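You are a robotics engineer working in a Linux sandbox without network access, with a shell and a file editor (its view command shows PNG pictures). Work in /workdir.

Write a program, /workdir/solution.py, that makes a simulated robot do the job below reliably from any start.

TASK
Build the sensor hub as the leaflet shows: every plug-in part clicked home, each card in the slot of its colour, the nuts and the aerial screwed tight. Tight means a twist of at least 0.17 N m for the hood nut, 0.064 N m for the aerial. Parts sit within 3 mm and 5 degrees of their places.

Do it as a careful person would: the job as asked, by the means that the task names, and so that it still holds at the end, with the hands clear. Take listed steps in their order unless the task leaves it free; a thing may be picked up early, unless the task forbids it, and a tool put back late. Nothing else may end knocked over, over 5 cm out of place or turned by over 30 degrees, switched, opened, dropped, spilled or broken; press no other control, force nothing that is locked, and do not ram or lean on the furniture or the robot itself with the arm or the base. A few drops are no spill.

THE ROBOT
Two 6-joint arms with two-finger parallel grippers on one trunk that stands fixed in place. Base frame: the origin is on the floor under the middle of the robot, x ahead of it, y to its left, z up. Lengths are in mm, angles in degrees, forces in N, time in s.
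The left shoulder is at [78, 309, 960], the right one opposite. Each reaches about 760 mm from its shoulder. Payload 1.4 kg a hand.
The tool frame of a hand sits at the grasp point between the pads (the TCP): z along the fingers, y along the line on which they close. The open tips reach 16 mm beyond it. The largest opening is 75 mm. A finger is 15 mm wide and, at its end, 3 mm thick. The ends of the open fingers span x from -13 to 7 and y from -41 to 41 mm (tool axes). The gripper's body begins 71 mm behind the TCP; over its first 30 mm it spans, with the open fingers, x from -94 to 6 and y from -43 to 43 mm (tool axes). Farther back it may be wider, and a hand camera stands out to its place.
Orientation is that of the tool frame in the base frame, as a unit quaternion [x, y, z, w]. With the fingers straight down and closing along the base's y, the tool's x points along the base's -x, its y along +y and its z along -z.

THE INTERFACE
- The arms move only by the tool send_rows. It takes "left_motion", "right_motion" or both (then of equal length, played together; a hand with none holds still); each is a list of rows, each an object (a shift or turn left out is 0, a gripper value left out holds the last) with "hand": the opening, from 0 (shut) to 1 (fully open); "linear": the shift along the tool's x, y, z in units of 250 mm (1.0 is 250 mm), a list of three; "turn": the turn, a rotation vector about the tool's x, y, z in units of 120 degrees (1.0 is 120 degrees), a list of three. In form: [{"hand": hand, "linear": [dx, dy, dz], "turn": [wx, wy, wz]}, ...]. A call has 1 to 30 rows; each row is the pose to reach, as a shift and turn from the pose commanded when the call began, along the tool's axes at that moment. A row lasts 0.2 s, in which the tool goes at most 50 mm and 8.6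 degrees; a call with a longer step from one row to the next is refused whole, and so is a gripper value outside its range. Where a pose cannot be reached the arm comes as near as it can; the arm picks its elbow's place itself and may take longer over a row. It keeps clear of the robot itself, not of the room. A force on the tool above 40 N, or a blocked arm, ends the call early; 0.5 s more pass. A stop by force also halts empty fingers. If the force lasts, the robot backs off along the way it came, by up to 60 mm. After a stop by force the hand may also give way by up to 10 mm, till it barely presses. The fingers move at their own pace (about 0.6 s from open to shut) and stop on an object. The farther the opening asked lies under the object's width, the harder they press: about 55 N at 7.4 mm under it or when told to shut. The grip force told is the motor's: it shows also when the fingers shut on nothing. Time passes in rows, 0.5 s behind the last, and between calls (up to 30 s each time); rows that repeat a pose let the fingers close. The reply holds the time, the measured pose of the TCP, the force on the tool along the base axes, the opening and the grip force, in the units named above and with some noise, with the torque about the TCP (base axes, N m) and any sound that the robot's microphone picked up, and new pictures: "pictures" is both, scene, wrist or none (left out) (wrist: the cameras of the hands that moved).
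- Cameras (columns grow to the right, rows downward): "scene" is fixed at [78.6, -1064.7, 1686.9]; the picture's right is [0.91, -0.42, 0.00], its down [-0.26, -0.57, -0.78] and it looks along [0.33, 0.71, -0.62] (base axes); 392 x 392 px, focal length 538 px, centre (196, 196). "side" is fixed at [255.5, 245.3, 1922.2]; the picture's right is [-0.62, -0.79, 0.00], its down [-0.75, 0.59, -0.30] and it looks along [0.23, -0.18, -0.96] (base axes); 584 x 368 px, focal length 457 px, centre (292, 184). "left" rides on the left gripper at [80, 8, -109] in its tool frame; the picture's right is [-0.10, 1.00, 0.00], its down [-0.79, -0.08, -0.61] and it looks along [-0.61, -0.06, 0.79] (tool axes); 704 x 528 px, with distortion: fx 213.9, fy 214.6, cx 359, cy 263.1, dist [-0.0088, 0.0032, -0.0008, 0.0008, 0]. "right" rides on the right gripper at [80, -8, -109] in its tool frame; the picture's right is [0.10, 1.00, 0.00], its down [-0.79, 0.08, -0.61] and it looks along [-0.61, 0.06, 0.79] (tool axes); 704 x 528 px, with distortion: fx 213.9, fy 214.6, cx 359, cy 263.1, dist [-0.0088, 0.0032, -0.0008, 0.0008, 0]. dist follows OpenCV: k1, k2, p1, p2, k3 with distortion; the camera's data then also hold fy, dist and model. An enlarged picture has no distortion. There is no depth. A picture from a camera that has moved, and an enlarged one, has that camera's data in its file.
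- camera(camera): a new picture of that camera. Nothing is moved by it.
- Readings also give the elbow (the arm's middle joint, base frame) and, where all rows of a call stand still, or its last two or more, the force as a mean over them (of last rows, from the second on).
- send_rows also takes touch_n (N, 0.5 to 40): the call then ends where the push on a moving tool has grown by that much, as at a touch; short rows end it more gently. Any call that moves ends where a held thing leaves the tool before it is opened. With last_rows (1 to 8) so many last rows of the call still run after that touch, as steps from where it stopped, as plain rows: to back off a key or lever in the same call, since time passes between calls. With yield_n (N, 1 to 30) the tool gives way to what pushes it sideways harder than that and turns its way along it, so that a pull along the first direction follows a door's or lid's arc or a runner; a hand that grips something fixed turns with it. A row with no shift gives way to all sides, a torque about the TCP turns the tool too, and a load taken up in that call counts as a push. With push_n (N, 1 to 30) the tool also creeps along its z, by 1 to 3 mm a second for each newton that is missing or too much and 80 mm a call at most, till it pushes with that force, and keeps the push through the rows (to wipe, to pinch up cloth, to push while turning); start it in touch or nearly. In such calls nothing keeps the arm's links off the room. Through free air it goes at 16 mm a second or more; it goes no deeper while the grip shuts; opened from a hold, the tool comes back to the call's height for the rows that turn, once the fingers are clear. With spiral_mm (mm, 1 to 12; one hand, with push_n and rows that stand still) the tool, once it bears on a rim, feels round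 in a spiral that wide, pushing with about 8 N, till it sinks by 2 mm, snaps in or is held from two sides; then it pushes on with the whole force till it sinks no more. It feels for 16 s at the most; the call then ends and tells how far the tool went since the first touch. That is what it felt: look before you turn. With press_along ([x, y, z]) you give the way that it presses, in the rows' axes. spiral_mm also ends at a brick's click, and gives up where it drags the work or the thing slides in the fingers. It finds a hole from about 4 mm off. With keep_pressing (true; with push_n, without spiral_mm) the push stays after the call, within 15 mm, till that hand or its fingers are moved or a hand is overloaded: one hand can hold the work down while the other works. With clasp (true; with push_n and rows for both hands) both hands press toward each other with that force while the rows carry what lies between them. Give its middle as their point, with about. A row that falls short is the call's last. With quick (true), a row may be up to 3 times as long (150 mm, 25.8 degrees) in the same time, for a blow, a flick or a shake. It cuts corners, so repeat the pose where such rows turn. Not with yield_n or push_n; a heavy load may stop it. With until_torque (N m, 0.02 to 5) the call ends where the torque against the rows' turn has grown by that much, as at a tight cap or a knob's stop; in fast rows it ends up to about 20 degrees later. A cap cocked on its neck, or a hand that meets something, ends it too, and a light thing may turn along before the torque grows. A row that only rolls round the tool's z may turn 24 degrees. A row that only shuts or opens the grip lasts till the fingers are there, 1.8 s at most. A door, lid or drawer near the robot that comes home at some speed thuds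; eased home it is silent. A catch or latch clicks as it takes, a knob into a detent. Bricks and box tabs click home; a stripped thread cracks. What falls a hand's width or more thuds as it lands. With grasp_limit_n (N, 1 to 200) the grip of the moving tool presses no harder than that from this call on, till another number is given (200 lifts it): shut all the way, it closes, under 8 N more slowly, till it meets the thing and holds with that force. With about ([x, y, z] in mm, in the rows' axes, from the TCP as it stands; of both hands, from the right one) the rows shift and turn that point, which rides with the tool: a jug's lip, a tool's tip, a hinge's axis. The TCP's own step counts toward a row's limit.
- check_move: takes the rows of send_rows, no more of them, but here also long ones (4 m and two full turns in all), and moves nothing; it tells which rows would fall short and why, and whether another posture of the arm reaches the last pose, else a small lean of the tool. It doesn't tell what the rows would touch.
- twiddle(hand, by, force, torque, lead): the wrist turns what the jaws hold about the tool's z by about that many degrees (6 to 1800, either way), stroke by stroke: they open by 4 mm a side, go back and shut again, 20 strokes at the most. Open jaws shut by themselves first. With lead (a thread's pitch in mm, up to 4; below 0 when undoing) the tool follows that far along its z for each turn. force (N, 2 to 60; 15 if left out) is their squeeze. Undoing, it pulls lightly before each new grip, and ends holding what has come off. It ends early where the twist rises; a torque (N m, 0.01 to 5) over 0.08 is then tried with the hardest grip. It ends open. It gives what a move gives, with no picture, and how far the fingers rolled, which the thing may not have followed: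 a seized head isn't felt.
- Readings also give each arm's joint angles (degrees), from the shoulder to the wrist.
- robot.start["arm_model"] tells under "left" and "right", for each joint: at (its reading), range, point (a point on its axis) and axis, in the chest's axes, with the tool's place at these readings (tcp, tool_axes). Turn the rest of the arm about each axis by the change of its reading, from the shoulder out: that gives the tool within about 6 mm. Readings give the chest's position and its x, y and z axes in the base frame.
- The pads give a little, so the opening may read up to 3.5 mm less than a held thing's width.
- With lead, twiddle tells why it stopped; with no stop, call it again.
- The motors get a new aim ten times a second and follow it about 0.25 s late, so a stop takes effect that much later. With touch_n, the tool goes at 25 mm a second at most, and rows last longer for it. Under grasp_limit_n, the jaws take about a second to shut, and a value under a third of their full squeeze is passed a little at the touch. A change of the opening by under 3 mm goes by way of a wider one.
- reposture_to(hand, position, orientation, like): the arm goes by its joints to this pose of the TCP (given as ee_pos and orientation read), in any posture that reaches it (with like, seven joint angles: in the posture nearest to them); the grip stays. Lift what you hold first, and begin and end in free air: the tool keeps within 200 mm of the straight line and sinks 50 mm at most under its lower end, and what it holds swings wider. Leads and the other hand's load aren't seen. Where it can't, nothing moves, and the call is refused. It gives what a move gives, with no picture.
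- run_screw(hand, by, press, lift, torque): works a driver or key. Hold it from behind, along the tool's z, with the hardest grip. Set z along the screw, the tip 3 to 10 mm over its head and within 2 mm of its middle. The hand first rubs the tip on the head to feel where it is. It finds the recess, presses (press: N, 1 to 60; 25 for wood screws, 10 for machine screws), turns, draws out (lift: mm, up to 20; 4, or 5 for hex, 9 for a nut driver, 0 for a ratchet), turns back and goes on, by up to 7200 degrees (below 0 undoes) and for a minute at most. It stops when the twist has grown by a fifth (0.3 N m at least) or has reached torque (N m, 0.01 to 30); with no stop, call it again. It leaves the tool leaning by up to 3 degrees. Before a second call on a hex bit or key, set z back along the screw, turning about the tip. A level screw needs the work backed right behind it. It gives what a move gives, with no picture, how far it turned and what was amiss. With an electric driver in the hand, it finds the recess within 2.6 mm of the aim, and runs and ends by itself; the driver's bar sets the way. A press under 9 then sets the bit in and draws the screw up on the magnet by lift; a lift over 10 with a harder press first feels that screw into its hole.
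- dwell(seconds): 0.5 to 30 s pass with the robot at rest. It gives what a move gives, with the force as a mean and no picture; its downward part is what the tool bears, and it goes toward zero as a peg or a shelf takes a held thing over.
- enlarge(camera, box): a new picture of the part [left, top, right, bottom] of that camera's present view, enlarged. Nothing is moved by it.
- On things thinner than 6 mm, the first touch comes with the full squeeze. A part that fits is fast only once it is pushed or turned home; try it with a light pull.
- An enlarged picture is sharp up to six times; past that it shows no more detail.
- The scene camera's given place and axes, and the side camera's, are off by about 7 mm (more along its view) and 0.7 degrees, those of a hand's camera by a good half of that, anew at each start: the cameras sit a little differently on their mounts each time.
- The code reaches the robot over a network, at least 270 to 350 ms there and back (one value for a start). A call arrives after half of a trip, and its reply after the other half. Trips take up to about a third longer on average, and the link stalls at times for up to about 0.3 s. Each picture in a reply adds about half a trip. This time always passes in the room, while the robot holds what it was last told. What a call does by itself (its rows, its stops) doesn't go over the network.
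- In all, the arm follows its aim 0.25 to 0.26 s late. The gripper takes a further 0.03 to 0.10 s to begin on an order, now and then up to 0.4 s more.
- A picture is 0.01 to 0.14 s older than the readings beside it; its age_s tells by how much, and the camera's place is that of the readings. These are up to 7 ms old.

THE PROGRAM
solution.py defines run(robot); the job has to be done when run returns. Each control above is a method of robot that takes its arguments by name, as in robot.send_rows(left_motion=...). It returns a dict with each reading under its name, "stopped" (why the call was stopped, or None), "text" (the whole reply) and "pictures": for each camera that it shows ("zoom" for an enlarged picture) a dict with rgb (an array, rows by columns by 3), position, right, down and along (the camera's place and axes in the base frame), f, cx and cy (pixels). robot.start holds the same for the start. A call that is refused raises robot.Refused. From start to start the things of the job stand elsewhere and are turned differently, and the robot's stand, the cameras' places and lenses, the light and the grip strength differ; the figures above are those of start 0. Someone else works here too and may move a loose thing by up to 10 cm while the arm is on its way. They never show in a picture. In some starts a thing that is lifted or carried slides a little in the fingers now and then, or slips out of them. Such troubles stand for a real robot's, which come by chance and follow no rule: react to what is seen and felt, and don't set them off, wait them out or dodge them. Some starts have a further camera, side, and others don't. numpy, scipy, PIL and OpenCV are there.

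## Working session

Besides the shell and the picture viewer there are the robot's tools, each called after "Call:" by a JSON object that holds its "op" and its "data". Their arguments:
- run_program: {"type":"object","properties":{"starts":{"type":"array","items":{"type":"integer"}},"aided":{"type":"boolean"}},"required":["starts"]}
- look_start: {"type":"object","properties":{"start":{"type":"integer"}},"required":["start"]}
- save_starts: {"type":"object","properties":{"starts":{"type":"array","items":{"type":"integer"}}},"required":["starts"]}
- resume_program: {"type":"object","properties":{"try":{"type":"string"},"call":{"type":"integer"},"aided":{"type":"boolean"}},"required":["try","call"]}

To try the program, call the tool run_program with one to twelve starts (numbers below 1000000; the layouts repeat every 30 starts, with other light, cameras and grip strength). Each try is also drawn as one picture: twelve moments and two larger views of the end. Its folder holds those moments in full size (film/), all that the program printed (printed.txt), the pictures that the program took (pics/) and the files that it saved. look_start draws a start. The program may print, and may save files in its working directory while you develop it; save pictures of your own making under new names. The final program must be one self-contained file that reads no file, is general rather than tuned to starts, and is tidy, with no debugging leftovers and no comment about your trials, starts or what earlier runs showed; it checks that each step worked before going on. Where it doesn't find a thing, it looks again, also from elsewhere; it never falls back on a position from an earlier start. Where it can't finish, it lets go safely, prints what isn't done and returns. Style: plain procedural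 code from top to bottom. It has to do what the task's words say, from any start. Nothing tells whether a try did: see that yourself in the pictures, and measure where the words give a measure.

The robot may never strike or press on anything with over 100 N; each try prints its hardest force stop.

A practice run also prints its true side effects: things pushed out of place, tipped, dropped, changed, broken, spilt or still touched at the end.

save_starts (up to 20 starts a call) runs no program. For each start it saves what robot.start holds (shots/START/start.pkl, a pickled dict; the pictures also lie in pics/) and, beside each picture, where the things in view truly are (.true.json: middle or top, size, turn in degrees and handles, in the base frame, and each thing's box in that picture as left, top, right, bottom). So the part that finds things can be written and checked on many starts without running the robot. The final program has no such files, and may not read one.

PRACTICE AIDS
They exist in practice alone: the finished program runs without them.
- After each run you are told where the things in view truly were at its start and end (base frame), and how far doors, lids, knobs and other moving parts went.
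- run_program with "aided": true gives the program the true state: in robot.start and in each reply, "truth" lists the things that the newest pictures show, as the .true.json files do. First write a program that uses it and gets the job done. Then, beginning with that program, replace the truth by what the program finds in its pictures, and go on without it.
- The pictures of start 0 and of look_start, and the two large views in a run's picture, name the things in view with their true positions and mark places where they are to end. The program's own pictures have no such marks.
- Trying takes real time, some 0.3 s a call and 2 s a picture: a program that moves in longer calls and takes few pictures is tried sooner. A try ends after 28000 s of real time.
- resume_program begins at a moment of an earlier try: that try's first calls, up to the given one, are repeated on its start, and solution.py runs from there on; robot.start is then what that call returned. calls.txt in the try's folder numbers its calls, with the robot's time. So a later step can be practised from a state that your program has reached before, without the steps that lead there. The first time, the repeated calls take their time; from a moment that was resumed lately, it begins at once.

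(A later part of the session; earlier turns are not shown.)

```bash
cd /workdir; cat src/e_state.py src/f_move.py
```

```text
# ---------------------------------------------------------------- what is known: one Kalman filter for arms and things

# An arm's errors: of its base, its joints' zeros, its tool, a part that changes as it moves, and its camera's mount.
ARM_SPREAD = vec(6, 6, 7, 0.6, 0.6, 0.6, 0.2, 0.4, 0.8, 2.5, 1.2, 2.5, 2.3, 2.3, 2.3,
                 0.8, 0.8, 0.8, 0.25, 0.25, 0.25, 3, 3, 3, 0.4, 0.4, 0.4)
SLOTS = {'left': np.arange(27), 'right': np.arange(27, 54)}
WORLD = {}
ARMS = {}
THINGS = []


def begin(robot):
    kinds = [kind for kind, count in COUNTS.items() for _ in range(count)]
    THINGS[:] = [{'kind': kind, 'slots': 54 + 6 * i + np.arange(6), 'found': False, 'hand': None, 'home': False, 'failed': []}
                 for i, kind in enumerate(kinds)]
    spread = np.concatenate([ARM_SPREAD, ARM_SPREAD, np.zeros(6 * len(kinds))])
    WORLD.update(robot=robot, state=0 * spread, spread=np.diag(spread ** 2), heard=[], suspects=[], kept=[])
    for hand in HANDS:
        WORLD['state'][SLOTS[hand][2]] = -5
        ARMS[hand] = {'held': None, 'q': np.zeros(6), 'stuck': np.zeros(6), 'synced': False}
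    take_readings(robot.start)


def take_readings(reply):
    for hand, arm in ARMS.items():
        if hand + '_ee_pos' in reply:
            q = np.delete(reply[hand + '_joint angles'], 2).astype(float)
            place = apply(shoulder(hand), chain(hand, q)[:3, 3])
            rates = np.array([apply(shoulder(hand), chain(hand, q + 0.01 * e)[:3, 3]) - place for e in np.eye(6)]) * 100
            q += rates @ np.linalg.solve(rates.T @ rates + 30 * np.eye(3), reply[hand + '_ee_pos'] - place)
            kept, drift = np.exp(-max(0, np.abs(q - arm['q']).max() - 0.3) / 25), SLOTS[hand][15:21]
            WORLD['state'][drift] *= kept
            WORLD['spread'][drift] *= kept
            WORLD['spread'][:, drift] *= kept
            WORLD['spread'][drift, drift] += (1 - kept ** 2) * ARM_SPREAD[15:21] ** 2
            arm.update(q=q, width=reply[hand + '_grip_width'], stuck=arm['stuck'] * (np.abs(q - arm['q']) < 0.05))


def call(name, **arguments):
    reply = getattr(WORLD['robot'], name)(**arguments)
    take_readings(reply)
    WORLD['heard'] += re.findall(r'snap|pop|crack', ' '.join(re.findall(r'heard:.*', reply['text'])))
    if reply['stopped'] or 'out of reach' in reply['text']:
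        for arm in ARMS.values():
            arm['synced'] = False
    return reply


def arm_ends(hand):
    error = WORLD['state'][SLOTS[hand]]
    return shoulder(hand) @ from_twist(error[:6]), error[6:12], shift(*error[12:15]) @ from_twist(error[15:21])


def tool_pose(hand, q=None):
    """Where the tool truly is at the joint readings q, or now."""
    base, zeros, tool = arm_ends(hand)
    return base @ chain(hand, (ARMS[hand]['q'] if q is None else q) + zeros) @ tool


def joints_for(hand, pose):
    base, zeros, tool = arm_ends(hand)
    return unchain(hand, inv(base) @ pose @ inv(tool)) - zeros


def lens(hand):
    error = WORLD['state'][SLOTS[hand]]
    return shift(*error[21:24]) @ mount(hand) @ turn(*error[24:])


def camera_pose(hand, q=None):
    return tool_pose(hand, q) @ lens(hand)


def own_pose(thing):
    """A thing's pose on its carrier."""
    return thing['anchor'] @ from_twist(WORLD['state'][thing['slots']])


def carrier_of(thing):
    """The pose of what a thing moves with: the hand that holds it, the chassis once it is home, or else the room."""
    return tool_pose(thing['hand']) if thing['hand'] else own_pose(the('chassis')) if thing['home'] else np.eye(4)


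def pose_of(thing):
    return carrier_of(thing) @ own_pose(thing)


def place_of(thing):
    return apply(pose_of(thing), MIDDLES[thing['kind']])


def loosen(thing, slack):
    """Adds doubt to a thing's pose; slack holds shifts and turns along the axes of the room."""
    axes = np.kron(np.eye(2), pose_of(thing)[:3, :3])
    WORLD['spread'][np.ix_(thing['slots'], thing['slots'])] += axes.T @ np.diag(np.square(slack)) @ axes


def set_pose(thing, pose, slack, hand=None, home=False):
    thing.update(found=True, hand=hand, home=home)
    thing['anchor'] = inv(carrier_of(thing)) @ pose
    WORLD['state'][thing['slots']] = 0
    WORLD['spread'][thing['slots']] = WORLD['spread'][:, thing['slots']] = 0
    loosen(thing, slack)


def things_of(*kinds):
    return [thing for thing in THINGS if thing['kind'] in kinds]


def the(kind):
    return things_of(kind)[0]


def known(*skipped):
    return [thing for thing in THINGS if thing['found'] and not any(thing is other for other in skipped)]


def linearised(function, slots):
    """A pose that depends on the state, and the rates of its twist."""
    pose, rates, state = function(), np.zeros((6, len(WORLD['state']))), WORLD['state']
    for slot in slots:
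        state[slot] += 0.01
        rates[:, slot] = twist(inv(pose) @ function()) * 100
        state[slot] -= 0.01
    return pose, rates


def correct(rates, residual, noise, gate):
    """The filter's update. A measurement far outside what was expected is left out."""
    spread = WORLD['spread']
    inverse = np.linalg.inv(rates @ spread @ rates.T + noise)
    surprise = residual @ inverse @ residual
    if surprise < gate:
        gain = spread @ rates.T @ inverse / max(1, surprise / 25)
        WORLD['state'] += gain @ residual
        spread = spread - gain @ rates @ spread
        WORLD['spread'] = (spread + spread.T) / 2
    return surprise < gate


# ---------------------------------------------------------------- moving the arms

# In degrees of command: each joint's friction, and how unevenly it slips.
FRICTION = vec(0.25, 0.23, 0.46, 0.55, 0.42, 0.42)
JERK = vec(0.09, 0.15, 0.28, 0.26, 0.11, 0.11)
JOINT_SETS = np.array(list(itertools.product((0, 1), repeat=6))[1:])
SHOULDER = np.eye(6)[1]
WEIGHTS = {'board': 1.6, 'hood': 2.6}


def levers(hand, point, q=None):
    """How a point that rides with the tool shifts and turns for a degree of each joint."""
    q = ARMS[hand]['q'] if q is None else q
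    local = inv(tool_pose(hand, q)) @ shift(*point)
    return np.array([twist(shift(*-point) @ tool_pose(hand, q + 0.01 * e) @ local) for e in np.eye(6)]) * 100


def yielding(hand, point, q=None):
    """How far the command has to lead the joints for each newton and newton metre that the tool exerts at a point."""
    return np.degrees(levers(hand, point, q) * np.repeat((0.18 / np.pi, 1), 3) / STIFFNESS[:, None])


def stretch(hand, q):
    """How far out from the shoulder the wrist is, in metres. The shoulder's friction and sag grow with that."""
    return norm(apply(chain(hand, q), vec(-44, 0, -186))[:2]) / 1000


def resting(hand, q=None):
    """The command under which an arm stays at the joint readings q, or where it is, with its load."""
    q, thing = ARMS[hand]['q'] if q is None else q, ARMS[hand]['held']
    aim = q + SHOULDER * (0.13 - 0.55 * stretch(hand, q))
    if thing is not None and thing['kind'] in WEIGHTS:
        aim += WEIGHTS[thing['kind']] * yielding(hand, (tool_pose(hand, q) @ own_pose(thing))[:3, 3], q)[:, 2]
    return aim


def sync(hand):
    """Gives the arm an absolute command, so that the command that later rows start from is known."""
    arm = ARMS[hand]
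    arm['aim'] = np.clip(resting(hand), LOWEST + 1, HIGHEST - 1)
    pose, arm['synced'] = shoulder(hand) @ chain(hand, arm['aim']), True
    try:
        call('reposture_to', hand=hand, position=pose[:3, 3].tolist(), like=np.insert(arm['aim'], 2, 0).tolist(),
             orientation=Rotation.from_matrix(pose[:3, :3]).as_quat().tolist())
    except WORLD['robot'].Refused:
        arm['aim'] = arm['q']


def aim_of(hand):
    if not ARMS[hand]['synced']:
        sync(hand)
    return ARMS[hand]['aim']


def paced(hand, aims, pace):
    """Joint commands, one a row, that pass through the aims at no more than pace (mm a row)."""
    rows = []
    for a, b in zip(aims, aims[1:]):
        poses = np.array([chain(hand, q) for q in np.linspace(a, b, 7)])
        steps = twist(inv(poses[:-1]) @ poses[1:])
        length = 6 * max(np.linalg.norm(steps[:, :3], axis=1).max(), 5.5 * np.linalg.norm(steps[:, 3:], axis=1).max())
        rows += list(np.linspace(a, b, int(length / pace) + 2)[1:])
    return rows


def play(rows, opening=None, **options):
    """Runs each hand's command through its list of joint aims, one a row. Tells whether nothing stopped it."""
    pace = 130 if options.get('quick') else 46
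    rows = {hand: paced(hand, [aim_of(hand), *np.clip(aims, LOWEST - 1, HIGHEST + 1)], pace) for hand, aims in rows.items()}
    count = max(map(len, rows.values()))
    for begun in range(0, count, 30):
        motions = {}
        for hand, aims in rows.items():
            part = [aims[min(i, len(aims) - 1)] for i in range(begun, min(count, begun + 30))]
            steps = twist(inv(chain(hand, ARMS[hand]['aim'])) @ np.array([chain(hand, q) for q in part]))
            motions[hand + '_motion'] = [{'linear': (s[:3] / 250).tolist(), 'turn': (s[3:] / 120).tolist()} for s in steps]
            if opening is not None:
                motions[hand + '_motion'][0]['hand'] = float(np.clip(opening / 75, 0, 1))
            ARMS[hand]['aim'] = part[-1]
        call('send_rows', **motions, **options)
        if not all(ARMS[hand]['synced'] for hand in rows):
            return False
    return True


def leading(hand, path, pace):
    """Joint commands for a path of joint readings. They first take up each joint's friction, and then lead it by that."""
    arm = ARMS[hand]
    aim_of(hand)
    steps = np.diff([arm['q'], *path], axis=0)
    ways = np.sign(steps) * (np.abs(steps) > 0.02)
    friction = FRICTION + SHOULDER * 1.55 * stretch(hand, path[-1])
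    leads = resting(hand, path[-1]) - path[-1] + ways * (friction + np.maximum(0, ways * arm['stuck']))
    arm['stuck'] = np.clip(arm['stuck'] + 0.15 * ways[-1], -0.5, 0.5)
    return [arm['q'] + leads[0]] + paced(hand, [arm['q'] + leads[0], *(path + leads)], pace)


def follow(hand, path, pace=42, **options):
    """Takes a hand along a path of joint readings through free air. Tells whether it got there."""
    arm = ARMS[hand]
    play({hand: leading(hand, path, pace)}, **options)
    arm['synced'] &= np.abs(arm['aim'] - resting(hand)).max() < 5
    return arm['synced']


def line(hand, *poses, step=25):
    """Joint readings along straight lines from the tool's present pose through the poses."""
    path, here = [], tool_pose(hand)
    for pose in poses:
        change = twist(inv(here) @ pose)
        count = int(max(norm(change[:3]), 4 * norm(change[3:])) / step) + 1
        path += [joints_for(hand, here @ from_twist(change * (i + 1) / count)) for i in range(count)]
        here = pose
    return path


def slide(hand, *poses, pace=25, **options):
    return follow(hand, line(hand, *poses), pace, **options)


def miss_of(hand, pose, point):
    """How far off the pose the tool is: sideways at the point, in height, and in angle."""
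    error = tool_pose(hand) @ inv(pose)
    off = apply(error, point) - point
    return norm(off[:2]), off[2], norm(rotvec(error))


def settle(hand, pose, within, tries, point=None, above=0.0, size=30):
    """Brings the tool close to a pose nearby, or to that far above it on the shoulder's arc, by as few joints as will do.

    The miss is reckoned at a point of a thing of that size, and counts less along the arc."""
    miss = np.inf
    for _ in range(tries):
        rates = levers(hand, pose[:3, 3] if point is None else point)
        change = joints_for(hand, pose) - ARMS[hand]['q'] + SHOULDER * above / rates[1, 2]
        rates[:, :2] -= np.outer(rates[:, 2], np.clip(rates[1, :2] / rates[1, 2], -1, 1))
        rates *= 1, 1, 0.4, 0.3 + size / 250, 0.3 + size / 250, size / 57
        before, miss = miss, norm(change @ rates)
        if miss < within or miss > max(4, 0.85 * before):
            break
        if miss > 7:
            slide(hand, tool_pose(hand, ARMS[hand]['q'] + change), pace=15)
            continue
        steps = np.array([change @ rates @ np.linalg.pinv(rates * used[:, None]) for used in JOINT_SETS])
        misses = (((steps - change) @ rates) ** 2).sum(1) + JOINT_SETS @ (JERK ** 2 * (rates ** 2).sum(1))
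        follow(hand, [ARMS[hand]['q'] + steps[np.argmin(misses)]], 6)


def bear(hand, pose, point, force, arc=0.0):
    """Goes down to a pose and bears on whatever holds the tool back with up to that force.

    It goes the first bit of the way by the shoulder alone, whose arc is truer than a line of all joints."""
    q, rates = ARMS[hand]['q'], levers(hand, point)
    aims = leading(hand, [q - SHOULDER * arc / rates[1, 2]] * (arc > 0) + [joints_for(hand, pose)], 4)
    return play({hand: aims + paced(hand, [aims[-1], aims[-1] - force * yielding(hand, point)[:, 2]], 5)})


def grip(hand, opening, **options):
    return call('send_rows', **{hand + '_motion': [{'hand': float(np.clip(opening / 75, 0, 1))}]}, **options)
```

```bash
cd /workdir; cat src/g_look.py src/h_plan.py src/j_grasps.py
```

```text
# ---------------------------------------------------------------- looking with the hand cameras

def snap(hand, points, margin=0.0):
    """An enlarged picture from the hand's camera that shows the points, with a margin (mm) round them."""
    local = apply(inv(camera_pose(hand)), np.atleast_2d(points))
    depth = np.maximum(local[:, 2:], 30)
    pixels, room = local[:, :2] / depth * 214 + (359, 263), margin * 214 / depth
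    low, high = np.maximum((pixels - room).min(0), 0), np.minimum((pixels + room).max(0), (704, 528))
    half = np.clip(((high - low) / (704, 528)).max(), 1 / 6, 1) * vec(352, 264)
    middle = np.clip((low + high) / 2, half, (704, 528) - half)
    return enlarged(hand, [*(middle - half), *(middle + half)])


def enlarged(hand, corners):
    picture = dict(call('enlarge', camera=hand, box=[float(value) for value in corners])['pictures']['zoom'])
    given = frame(picture['position'], np.stack([picture['right'], picture['down'], picture['along']], 1))
    picture.update(hand=hand, q=unchain(hand, inv(shoulder(hand)) @ given @ inv(mount(hand))), width=ARMS[hand]['width'])
    return picture


def seen_from(picture, thing):
    if thing['hand'] == picture['hand']:
        return inv(lens(picture['hand'])) @ own_pose(thing)
    return inv(camera_pose(picture['hand'], picture['q'])) @ pose_of(thing)


def scenery(picture, thing=None):
    """The fingers and the other things in view, in the camera's frame."""
    hand = picture['hand']
    scene = [(finger_shape(picture['width']), inv(lens(hand))),
             (gripper(ARMS[OTHER[hand]]['width']), inv(camera_pose(hand, picture['q'])) @ tool_pose(OTHER[hand]))]
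    scene += [(SHAPES[other['kind']], seen_from(picture, other)) for other in known(thing)]
    corners = [apply(pose, np.concatenate([body['points'] for body in shape])) for shape, pose in scene]
    size = picture['rgb'].shape[1::-1]
    return [item for item, points in zip(scene, corners) if points[:, 2].max() > 20
            and (project(picture, points).max(0) > 0).all() and (project(picture, points).min(0) < size).all()]


def measure(picture, shape, function, slots, others, least, gate, start=None):
    """Fits a shape whose pose in the camera's frame is a function of the state, and corrects the state by it."""
    guess, rates = linearised(function, slots)
    expected = rates @ WORLD['spread'] @ rates.T
    doubt = np.sqrt(np.linalg.eigvalsh(expected[:3, :3]).max()) * picture['f'] / max(guess[2, 3], 60)
    search = min(4 * doubt + 6, 200) if start is None else 6
    pose, share, found, noise = fit(picture, shape, guess, 4 * expected + np.diag([0.25] * 6), others, search, start)
    return share >= least and correct(rates, found, noise, gate)


def register(picture, thing, least=0.55, gate=50, start=None):
    slots = [SLOTS[hand] for hand in {picture['hand'], thing['hand']} - {None}] + [thing['slots']]
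    slots = np.concatenate(slots + [the('chassis')['slots']] * thing['home'])
    return measure(picture, SHAPES[thing['kind']], lambda: seen_from(picture, thing), slots, scenery(picture, thing), least, gate, start)


def observe(hand, thing, margin=10, least=0.55):
    """Takes a picture of a thing and corrects its pose. Tells whether it was seen where it should be."""
    return register(snap(hand, apply(pose_of(thing), CORNERS[thing['kind']]), margin), thing, least)


def find_fingers(hand):
    picture = snap(hand, apply(tool_pose(hand), np.array([(0, -ARMS[hand]['width'] / 2, 0), (0, ARMS[hand]['width'] / 2, 0)])), 40)
    return measure(picture, finger_shape(picture['width']), lambda: inv(lens(hand)), SLOTS[hand][21:], (), 0.4, 60)


# ---------------------------------------------------------------- ways through free space

PARKED = {hand: shift(250, 520 * s, 1000) @ pointing(40 * s, 10) for hand, s in SIDE.items()}
GRIPPERS = {}
BULGES = np.array([(x, side * y, z) for x, y, z in ((-140, 36, -205), (-140, 36, -132), (-96, 62, -80), (96, 24, -110)) for side in (-1, 1)])


def gripper(opening):
    key = round(opening)
    if key not in GRIPPERS:
        GRIPPERS[key] = finger_shape(key) + WRIST
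    return GRIPPERS[key]


def obstacles(*skipped):
    return np.concatenate([np.zeros((0, 3))] + [apply(pose_of(thing), SKINS[thing['kind']]) for thing in known(*skipped) if not thing['hand']])


def clearance(bodies, pose, cloud, enough=20.0):
    """How far convex bodies at a pose stay from a cloud of points and from the table, which the fingertips may touch."""
    corners = [apply(pose, body['points']) for body in bodies]
    low, high = np.min([c.min(0) for c in corners], 0), np.max([c.max(0) for c in corners], 0)
    gap = min(enough, *(c[:, 2].min() - TABLE + 3 * (body['points'][0, 2] > 0) for c, body in zip(corners, bodies)))
    near = cloud[cloud[:, 2] > low[2] - enough]
    near = near[((near > low - enough) & (near < high + enough)).all(1)]
    for body, points in zip(bodies, corners):
        close = near[((near > points.min(0) - gap) & (near < points.max(0) + gap)).all(1)]
        if len(close):
            gap = min(gap, (apply(inv(pose), close) @ body['planes'][:, :3].T + body['planes'][:, 3]).max(1).min())
    return gap


def load_of(hand):
    """The gripper's bodies and the box round what it holds."""
    thing, bodies = ARMS[hand]['held'], gripper(ARMS[hand]['width'])
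    if thing is None:
        return bodies
    corners = CORNERS[thing['kind']]
    return bodies + [solid(apply(own_pose(thing), box(*zip(corners.min(0), corners.max(0)), 'black')['points']), 'black')]


def reach_cost(hand, poses):
    """What it costs to have the tool at poses: more near the joints' limits, near the trunk, and with the arm stretched or folded."""
    q = joints_for(hand, poses)
    spare, elbow, rear = leeway(q), q[..., 2], (poses[..., 0, :3] @ BULGES.T).min(-1) + poses[..., 0, 3]
    cost = sum(np.maximum(0, excess) ** 2 for excess in ((12 - spare) / 8, (np.abs(elbow - 105) - 40) / 30, (185 - rear) / 25, (q[..., 0] - 56) / 8))
    return np.where((spare > 2.5) & (rear > 150) & (q[..., 0] < 68), cost, np.inf)


def limited(q):
    return np.clip(q, LOWEST + 1, HIGHEST - 1)


def route(hand, goal):
    """A path of joint readings to a tool pose: up, over everything in the way, and down."""
    start, bodies, cloud = tool_pose(hand), load_of(hand), np.concatenate([obstacles(), arm_points(OTHER[hand])])
    far = norm(twist(inv(start) @ goal) * (1, 1, 1, 2, 2, 2)) > 90
    needed = min(15, clearance(bodies, start, cloud) - 1, clearance(bodies, goal, cloud) - 1)
    points, best = np.concatenate([body['points'] for body in bodies]), None
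    for height in range(int(TABLE), 1061, 30):
        up, down = ([limited(joints_for(hand, shift(0, 0, z - pose[2, 3]) @ pose))
                     for z in np.linspace(pose[2, 3], max(height, pose[2, 3]), int(max(0, height - pose[2, 3]) / 45 + 1.99))]
                    for pose in (start, goal))
        across = [tool_pose(hand, q) for q in np.linspace(up[-1], down[-1], int(np.abs(up[-1] - down[-1]).max() / 3) + 3)]
        gap = min(apply(pose, points)[:, 2].min() for pose in across) - TABLE - 45 if far else 20
        if gap > 0:
            gap = min(clearance(bodies, pose, cloud) for pose in across) - (15 if far else needed)
        if best is None or gap > best[0]:
            best = gap, up[1:] + down[::-1]
        if gap >= 0:
            break
    return best[1]


def edge_points(bodies):
    return np.concatenate([np.linspace(body['points'][a], body['points'][b], 7) for body in bodies for a, b, _, _ in body['edges']])


def arm_points(hand, q=None):
    """Points over an arm's gripper and along its links, now or at the joint readings q."""
    q = ARMS[hand]['q'] if q is None else q
    elbow = apply(shoulder(hand) @ turn(0, 0, -SIDE[hand] * q[0]) @ shift(20, 0, 0) @ turn(0, q[1], 0), vec(0, 0, 264))
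    links = np.linspace(elbow, apply(tool_pose(hand, q), vec(-80, 0, -166)), 12)
    links = (links[:, None] + 35 * np.vstack([np.eye(3), -np.eye(3)])).reshape(-1, 3)
    return np.concatenate([links, apply(tool_pose(hand, q), edge_points(load_of(hand)))])


def arm_gap(hand, q, other_q=None):
    """How far an arm at the joint readings q stays from the other one."""
    return cKDTree(arm_points(OTHER[hand], other_q)).query(arm_points(hand, q), distance_upper_bound=100)[0].min()


def park(hand):
    if norm(tool_pose(hand)[:3, 3] - PARKED[hand][:3, 3]) > 40:
        travel(hand, PARKED[hand], alone=False)


def travel(hand, goal, opening=None, alone=True):
    """Goes to a pose through free air. Unless both hands are to work together, the other one makes way first."""
    if alone:
        park(OTHER[hand])
    return any(follow(hand, route(hand, goal), opening=opening) for _ in range(2))


def viewpoint(hand, target, distance, steep=45, heading=None, working=None):
    """A tool pose from which the hand's camera sees a point past its own fingers, the other arm and the things.

    If the other arm is to work at the point, with the joint readings working, the view runs across its camera's."""
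    outward = np.degrees(np.arctan2(*(target - shoulder(hand)[:3, 3])[1::-1]))
    options, other_view = [], unit(target - camera_pose(OTHER[hand], working)[:3, 3]) * (working is not None)
    for yaw, tilt, far in itertools.product(outward + np.arange(-90, 91, 15), range(-20, 51, 10), distance * vec(1, 1.25, 1.6, 2.2)):
        pose = shift(*target) @ pointing(yaw, tilt) @ inv(shift(*lens(hand)[:3, 3] + far * vec(-0.31, 0, 0.95)))
        if (reach := reach_cost(hand, pose)) < np.inf:
            options.append((far / distance * 2 + abs(tilt + 18 - steep) / 30 + abs(wrap(yaw - (outward if heading is None else heading))) / 60
                            + reach / 4 + 5 * (other_view @ pose[:3, :3] @ vec(-0.31, 0, 0.95)) ** 4, pose))
    cloud, other = obstacles(), cKDTree(arm_points(OTHER[hand], working))
    tall = cKDTree(cloud[cloud[:, 2] > target[2] + 20])
    for _, pose in sorted(options, key=first):
        sight = np.linspace((pose @ lens(hand))[:3, 3], target, 60)
        if (other.query(sight[:-int(3600 / distance)])[0].min() > 15 and tall.query(sight)[0].min() > 8
                and clearance(load_of(hand), pose, cloud, 25) > 20
                and all(arm_gap(hand, joints_for(hand, pose), q) > 70 for q in (None, working))):
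            return pose
    return None


# ---------------------------------------------------------------- choosing grasps

# The block that the fingers pinch: its middle, length and width, its foot and top, and how low the fingertips go on it.
HOLDS = {'relay': (0, 0, 15, 28, 0, 27, 13), 'fuse': (0, 0, 26, 10, 0, 18, 10), 'flex': (0, 0, 24, 12, 0, 12, 6.8),
         'terminal': (0, 0, 22, 14, 0, 18, 10), 'board': (-3, 8, 22, 39, 0, 24.4, 6), 'hood': (0, 0, 56, 18, 65.5, 80.5, 68),
         'nut': (0, 0, 24, 24, 0, 11.5, 3), 'aerial': (0, 0, 15, 15, 0, 28, 7), **{colour: (0, 0, 12, 32, 34, 44, 35) for colour in CARDS}}
TILTS = (-35, -24, -12, 0, 10, 20, 28, 36, 44, 51, 56, 61, 67)
SCREWED = ('nut', 'aerial')
CHANCE = np.random.default_rng(0)
STAGING = 3.0
MARGIN = 7.0
OPEN_GRIPPER = edge_points(gripper(75))
# The leaflet's steps: the kind of part, the thing it goes on, and its place on that thing.
JOBS = [{'kind': kind, 'base': base, 'pose': shift(*place), 'done': False} for kind, base, place in [
    ('board', 'chassis', (0, 0, PLATE + 10.6)),
    *[(kind, 'board', (x, y, 0)) for kind in CARDS + ('relay', 'fuse') for x, y in PLACES[kind]],
    ('hood', 'chassis', (0, 24, PLATE)),
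    *[('nut', 'hood', (x, 0, 65.5)) for x, _ in POSTS],
    *[(kind, 'board', (x, y, 0)) for kind in ('flex', 'terminal') for x, y in PLACES[kind]],
    ('aerial', 'hood', (75, 0, 68))]]


def on_chassis(job):
    """The drawn place of a job's part on the chassis."""
    return job['pose'] if job['base'] == 'chassis' else on_chassis(next(base for base in JOBS if base['kind'] == job['base'])) @ job['pose']


def pinch(x, y, low, heading, tilt):
    """The tool's pose with the fingertips over a point and their lowest corner at a height."""
    corner = 6.5 * np.clip(tilt / 40, -1, 1)
    rise = (6.5 - abs(corner)) * abs(np.sin(np.radians(tilt)))
    return shift(x, y, low + rise) @ pointing(heading, tilt) @ shift(0.5 - corner, 0, -16)


def grasp(use, pose, width, tilt, cost=0.0, family=None):
    """A way to hold a thing: what it serves for, the tool's pose in the thing's frame, the width pinched, and a cost."""
    return {'use': use, 'pose': pose, 'width': width, 'cost': cost + (tilt / 36) ** 2 + 0.5 * (tilt < 0), 'family': family}


def fitting_grasps(kind):
    """The grasps with which a part can be put in its place."""
    x, y, length, width, _, _, low = HOLDS[kind]
    tilts = (0, 4, 8, 12) if kind in SCREWED else TILTS[1:] if kind in BIG else TILTS[1:-3]
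    return [grasp('fit', pinch(x, y, low, heading, tilt), length if heading % 180 else width, tilt,
                  tilt * (kind in SCREWED), (heading % SYMMETRY.get(kind, 360), tilt))
            for heading in range(0, 360, 20 if kind in SCREWED else 90) for tilt in tilts]


def edge_grasps(kind):
    """The grasps across a lying card's side edges, which leave its grip block free for the other hand."""
    return [grasp('give', inv(rest) @ pinch(*apply(rest, vec(0, 0, 23))[:2], TABLE + 0.5, heading, tilt), 56, tilt)
            for rest in resting_poses(kind)[1:3] for heading in (0, 180) for tilt in TILTS[1:-4]]


def carrying_grasps(kind, pose, step):
    """The grasps from above on a thing in any pose. A rough one is askew, and turns the thing as it closes."""
    x, y, length, width, foot, top, low = HOLDS[kind]
    block = apply(pose, box(span(x, length), span(y, width), (foot, top), 'black')['points'])
    middle, level = apply(pose, vec(x, y, 0.4 * foot + 0.6 * top)), pose[:3, np.argmin(np.abs(pose[2, :3]) + (0.1, 0, 0.2))]
    low = max(TABLE + 1.5, block[:, 2].max() - (4.5 if kind in CARDS else max(top - low, 9)))
    grasps = []
    for angle, tilt in itertools.product(range(0, 360, step), TILTS):
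        tool = pinch(*middle[:2], low, np.degrees(np.arctan2(level[1], level[0])) + angle, tilt)
        if kind in SCREWED and lean_of(pose) < 45:
            grasps.append(grasp('rough', inv(pose) @ tool, width, tilt))
        elif (across := np.ptp(block @ tool[:3, 1])) < 62:
            grasps.append(grasp('rough' if angle % 90 else 'carry', inv(pose) @ tool, across, tilt, 0.5 + 4 * (angle % 90 > 0)))
    return grasps


def crowding(opening, pose, cloud, roomy=4.0):
    gap = clearance(gripper(min(opening, 75)), pose, cloud, roomy)
    return 2.5 * (1 - gap / roomy) ** 2 if gap > 0 else np.inf


def fitting_costs(job, grasps):
    """For each hand and grasp, the cost of finishing a job with it, once the chassis is where it is to go."""
    hub = WORLD.get('goal', pose_of(the('chassis')))
    there = [other for other in JOBS if other['done']] + list(itertools.takewhile(lambda other: other is not job, JOBS))
    cloud = apply(hub, np.concatenate([SKINS['chassis']] + [apply(on_chassis(other), SKINS[other['kind']])
                                                            for other in JOBS if any(other is each for each in there)]))
    if 'goal' not in WORLD:
        cloud = np.concatenate([cloud, obstacles(*[thing for thing in THINGS if thing['home'] or thing['kind'] in ('chassis', job['kind'])])])
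    costs, ways = np.full((2, len(grasps)), np.inf), np.zeros((2, len(grasps)))
    for i, each in enumerate(grasps):
        tool = hub @ on_chassis(job) @ each['pose']
        reach = vec(*[reach_cost(hand, tool) for hand in HANDS])
        if each['use'] == 'fit' and reach.min() < np.inf:
            alike = [other['family'] == each['family'] for other in grasps]
            costs[:, alike] = np.minimum(costs[:, alike], (reach + each['cost'] + crowding(each['width'] + 4, tool, cloud, 2.5))[:, None])
            ways[:, alike] += (reach < 2.5)[:, None]
    if job['kind'] in SCREWED:
        costs += (12 / (ways + 0.01)) ** 2 - 1
    for i, each in enumerate(grasps):
        if each['use'] == 'give':
            for h in (0, 1):
                takers = [j for j in np.argsort(costs[1 - h]) if grasps[j]['use'] == 'fit' and costs[1 - h, j] < np.inf][:4]
                costs[h, i] = min([costs[1 - h, j] + meeting_cost(each['pose'], grasps[j]) for j in takers], default=np.inf)
    return costs


def meeting_cost(giver, taker):
    """How near two grippers come when both are on a card."""
    lifted = shift(0, 0, 2 * TABLE)
    return crowding(taker['width'] + 16, lifted @ taker['pose'], apply(lifted @ giver, OPEN_GRIPPER), 14)


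def hemmed_in(thing):
    """Whether the fingertips may not get down beside a card: it rests on something, or they did not before."""
    return place_of(thing)[2] > TABLE + 7 or abs(lean_of(pose_of(thing)) - 81) > 11 or len(thing['failed']) > 0


def picking_costs(thing, grasps):
    """For each hand and grasp, the cost of taking a thing from where it is. Notes how far the fingers should open."""
    pose, cloud = pose_of(thing), obstacles()
    costs = np.array([reach_cost(hand, pose @ np.array([each['pose'] for each in grasps])) for hand in HANDS])
    for i, each in enumerate(grasps):
        tool = pose @ each['pose']
        if costs[:, i].min() < np.inf:
            cost, each['opening'] = np.inf, 75
            for spare in (16, 11, 7):
                if cost > (16 - spare) / 7 and abs(tool[2, 1]) < 0.6:
                    cost, each['opening'] = min((cost, each['opening']), (
                        crowding(each['width'] + spare, tool, cloud, 3) + (16 - spare) / 7, each['width'] + spare))
            costs[:, i] += cost + each['cost'] + 8 * (each['use'] == 'give' and hemmed_in(thing))
            for hand, failed in thing['failed']:
                costs[HANDS.index(hand), i] += 2 * (norm(rotvec(inv(failed) @ each['pose'])) < 15)
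    return costs


def movable_for(thing):
    """The small things that could be cleared away to make room for a large one that is still to be picked up."""
    return [other for other in known() if thing['kind'] in BIG and not thing['hand'] and not other['home'] and other['kind'] not in BIG + ('aerial',)]


def spots_for(thing, rests):
    """Poses in which a thing could be put down with room round it, which rest each is, and their costs."""
    kind, movable = thing['kind'], movable_for(thing)
    taken = footprints([corners_of(other) for other in known(thing, *movable) if not other['hand']] + WORLD['kept'])
    room, parts = distance_from(taken | ~WORLD['bench']), np.array([place_of(other) for other in movable]).reshape(-1, 3)
    radii = vec(*[norm(np.ptp(corners_of(other), axis=0)[:2]) / 2 for other in movable])
    low, high = CORNERS[kind].min(0), CORNERS[kind].max(0)
    lattice = np.array(list(itertools.product(*[np.linspace(a, b, int((b - a) / 25) + 2) for a, b in zip(low, high)])))
    places = GRID[25:125:4, 55:345:4].reshape(-1, 3) * (1, 1, 0)
    places = places[room[cells_of(places)] > 15]
    spots, numbers, costs = [], [], []
    for (number, rest), yaw in itertools.product(enumerate(rests), range(0, 360, 15)):
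        turned = turn(0, 0, yaw) @ rest
        gap = room[cells_of(places[:, None] + apply(turned, lattice))].min(1)
        here, gap = places[gap > 8], gap[gap > 8]
        local = apply(inv(turned), parts - here[:, None])
        covered = (np.maximum(low - local, local - high)[..., :2].max(2) < radii + 8).sum(1)
        spots.append(turned + np.pad(here[..., None], ((0, 0), (0, 1), (3, 0))))
        numbers.append(np.full(len(here), number))
        costs.append((np.maximum(0, (25 if kind in BIG else 40) - gap) / 20) ** 2 + covered
                     + np.linalg.norm((here - place_of(thing))[:, :2], axis=1) / 600)
    spots, numbers, costs = map(np.concatenate, (spots, numbers, costs))
    chosen = np.argsort(costs + 3 * CHANCE.random(len(costs)))[:2000]
    return spots[chosen], numbers[chosen], costs[chosen]


def plan(thing, job, must_move=False):
    """The cheapest way to get a thing to where a job needs it, putting it down up to twice for a new grasp.

    Gives the cost and the first step: a hand, a grasp, and the pose in which to put the thing down, or None."""
    kind, pose = thing['kind'], pose_of(thing)
    grasps = fitting_grasps(kind) + (edge_grasps(kind) if kind in CARDS else [])
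    last, now = fitting_costs(job, grasps), picking_costs(thing, grasps)
    h, i = np.unravel_index(np.argmin(now + last), now.shape)
    direct = np.inf if must_move else now[h, i] + last[h, i], HANDS[h], grasps[i], None
    if direct[0] < STAGING + 2 * last.min() + 0.5:
        return direct
    fallen = kind not in CARDS and lean_of(pose) > 45
    rests = resting_poses(kind)[:5 if fallen else 1] if kind not in CARDS else resting_poses(kind)[slice(7, 11) if lean_of(pose) > 140 else slice(1, 3)]
    others = carrying_grasps(kind, pose, 15)
    costs = picking_costs(thing, others)
    best = np.argsort(costs.min(0))[:60 if fallen else 24]
    later = [each for rest in rests[kind not in SCREWED:] if fallen or kind in SCREWED
             for each in carrying_grasps(kind, rest, 90) if each['cost'] > 1]
    grasps += [others[i] for i in best] + later
    now = np.hstack([now, costs[:, best], np.full((2, len(later)), np.inf)])
    last = np.hstack([last, np.full((2, len(grasps) - last.shape[1]), np.inf)])
    return min(direct, plan_by_table(thing, rests, grasps, now, np.minimum(last, 25) if must_move else last), key=first)


def plan_by_table(thing, rests, grasps, now, last):
    spots, numbers, price = spots_for(thing, rests)
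    if not len(spots):
        return np.inf, None, None, None
    tools, own = np.array([each['pose'] for each in grasps]), vec(*[each['cost'] for each in grasps])
    there, cloud, checked = np.full((len(spots), 2, len(grasps)), np.inf, np.float32), obstacles(thing, *movable_for(thing)), set()
    for (number, rest), (i, each) in itertools.product(enumerate(rests), enumerate(grasps)):
        if abs((rest @ tools[i])[2, 1]) < 0.2 and (cost := crowding(each['width'] + 10, rest @ tools[i], cloud[:0], 3)) < np.inf:
            for h, hand in enumerate(HANDS):
                there[numbers == number, h, i] = cost + reach_cost(hand, spots[numbers == number] @ tools[i])
    for _ in range(80):
        held = last
        for _ in range(2):
            onward = (there + own + held).reshape(len(spots), -1)
            via = there + (onward.min(1) + price + STAGING)[:, None, None]
            held = np.minimum(last, via.min(0))
        total = now + via.min(0)
        h, i = np.unravel_index(np.argmin(total), total.shape)
        spot = np.argmin(via[:, h, i])
        fresh = {(spot, i), (spot, np.argmin(onward[spot]) % len(grasps))} - checked
        if np.isinf(total[h, i]) or not fresh:
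            return total[h, i], HANDS[h], grasps[i], spots[spot]
        for _, j in fresh:
            cost = crowding(grasps[j]['width'] + 14, spots[spot] @ tools[j] @ shift(0, 0, -3), cloud, 6)
            there[spot, :, j] += cost * (cost > 0.3)
            price[np.linalg.norm((spots - spots[spot])[:, :2, 3], axis=1) < 40] += 0.3 * (cost > 1)
        checked |= fresh
    return np.inf, None, None, None
```

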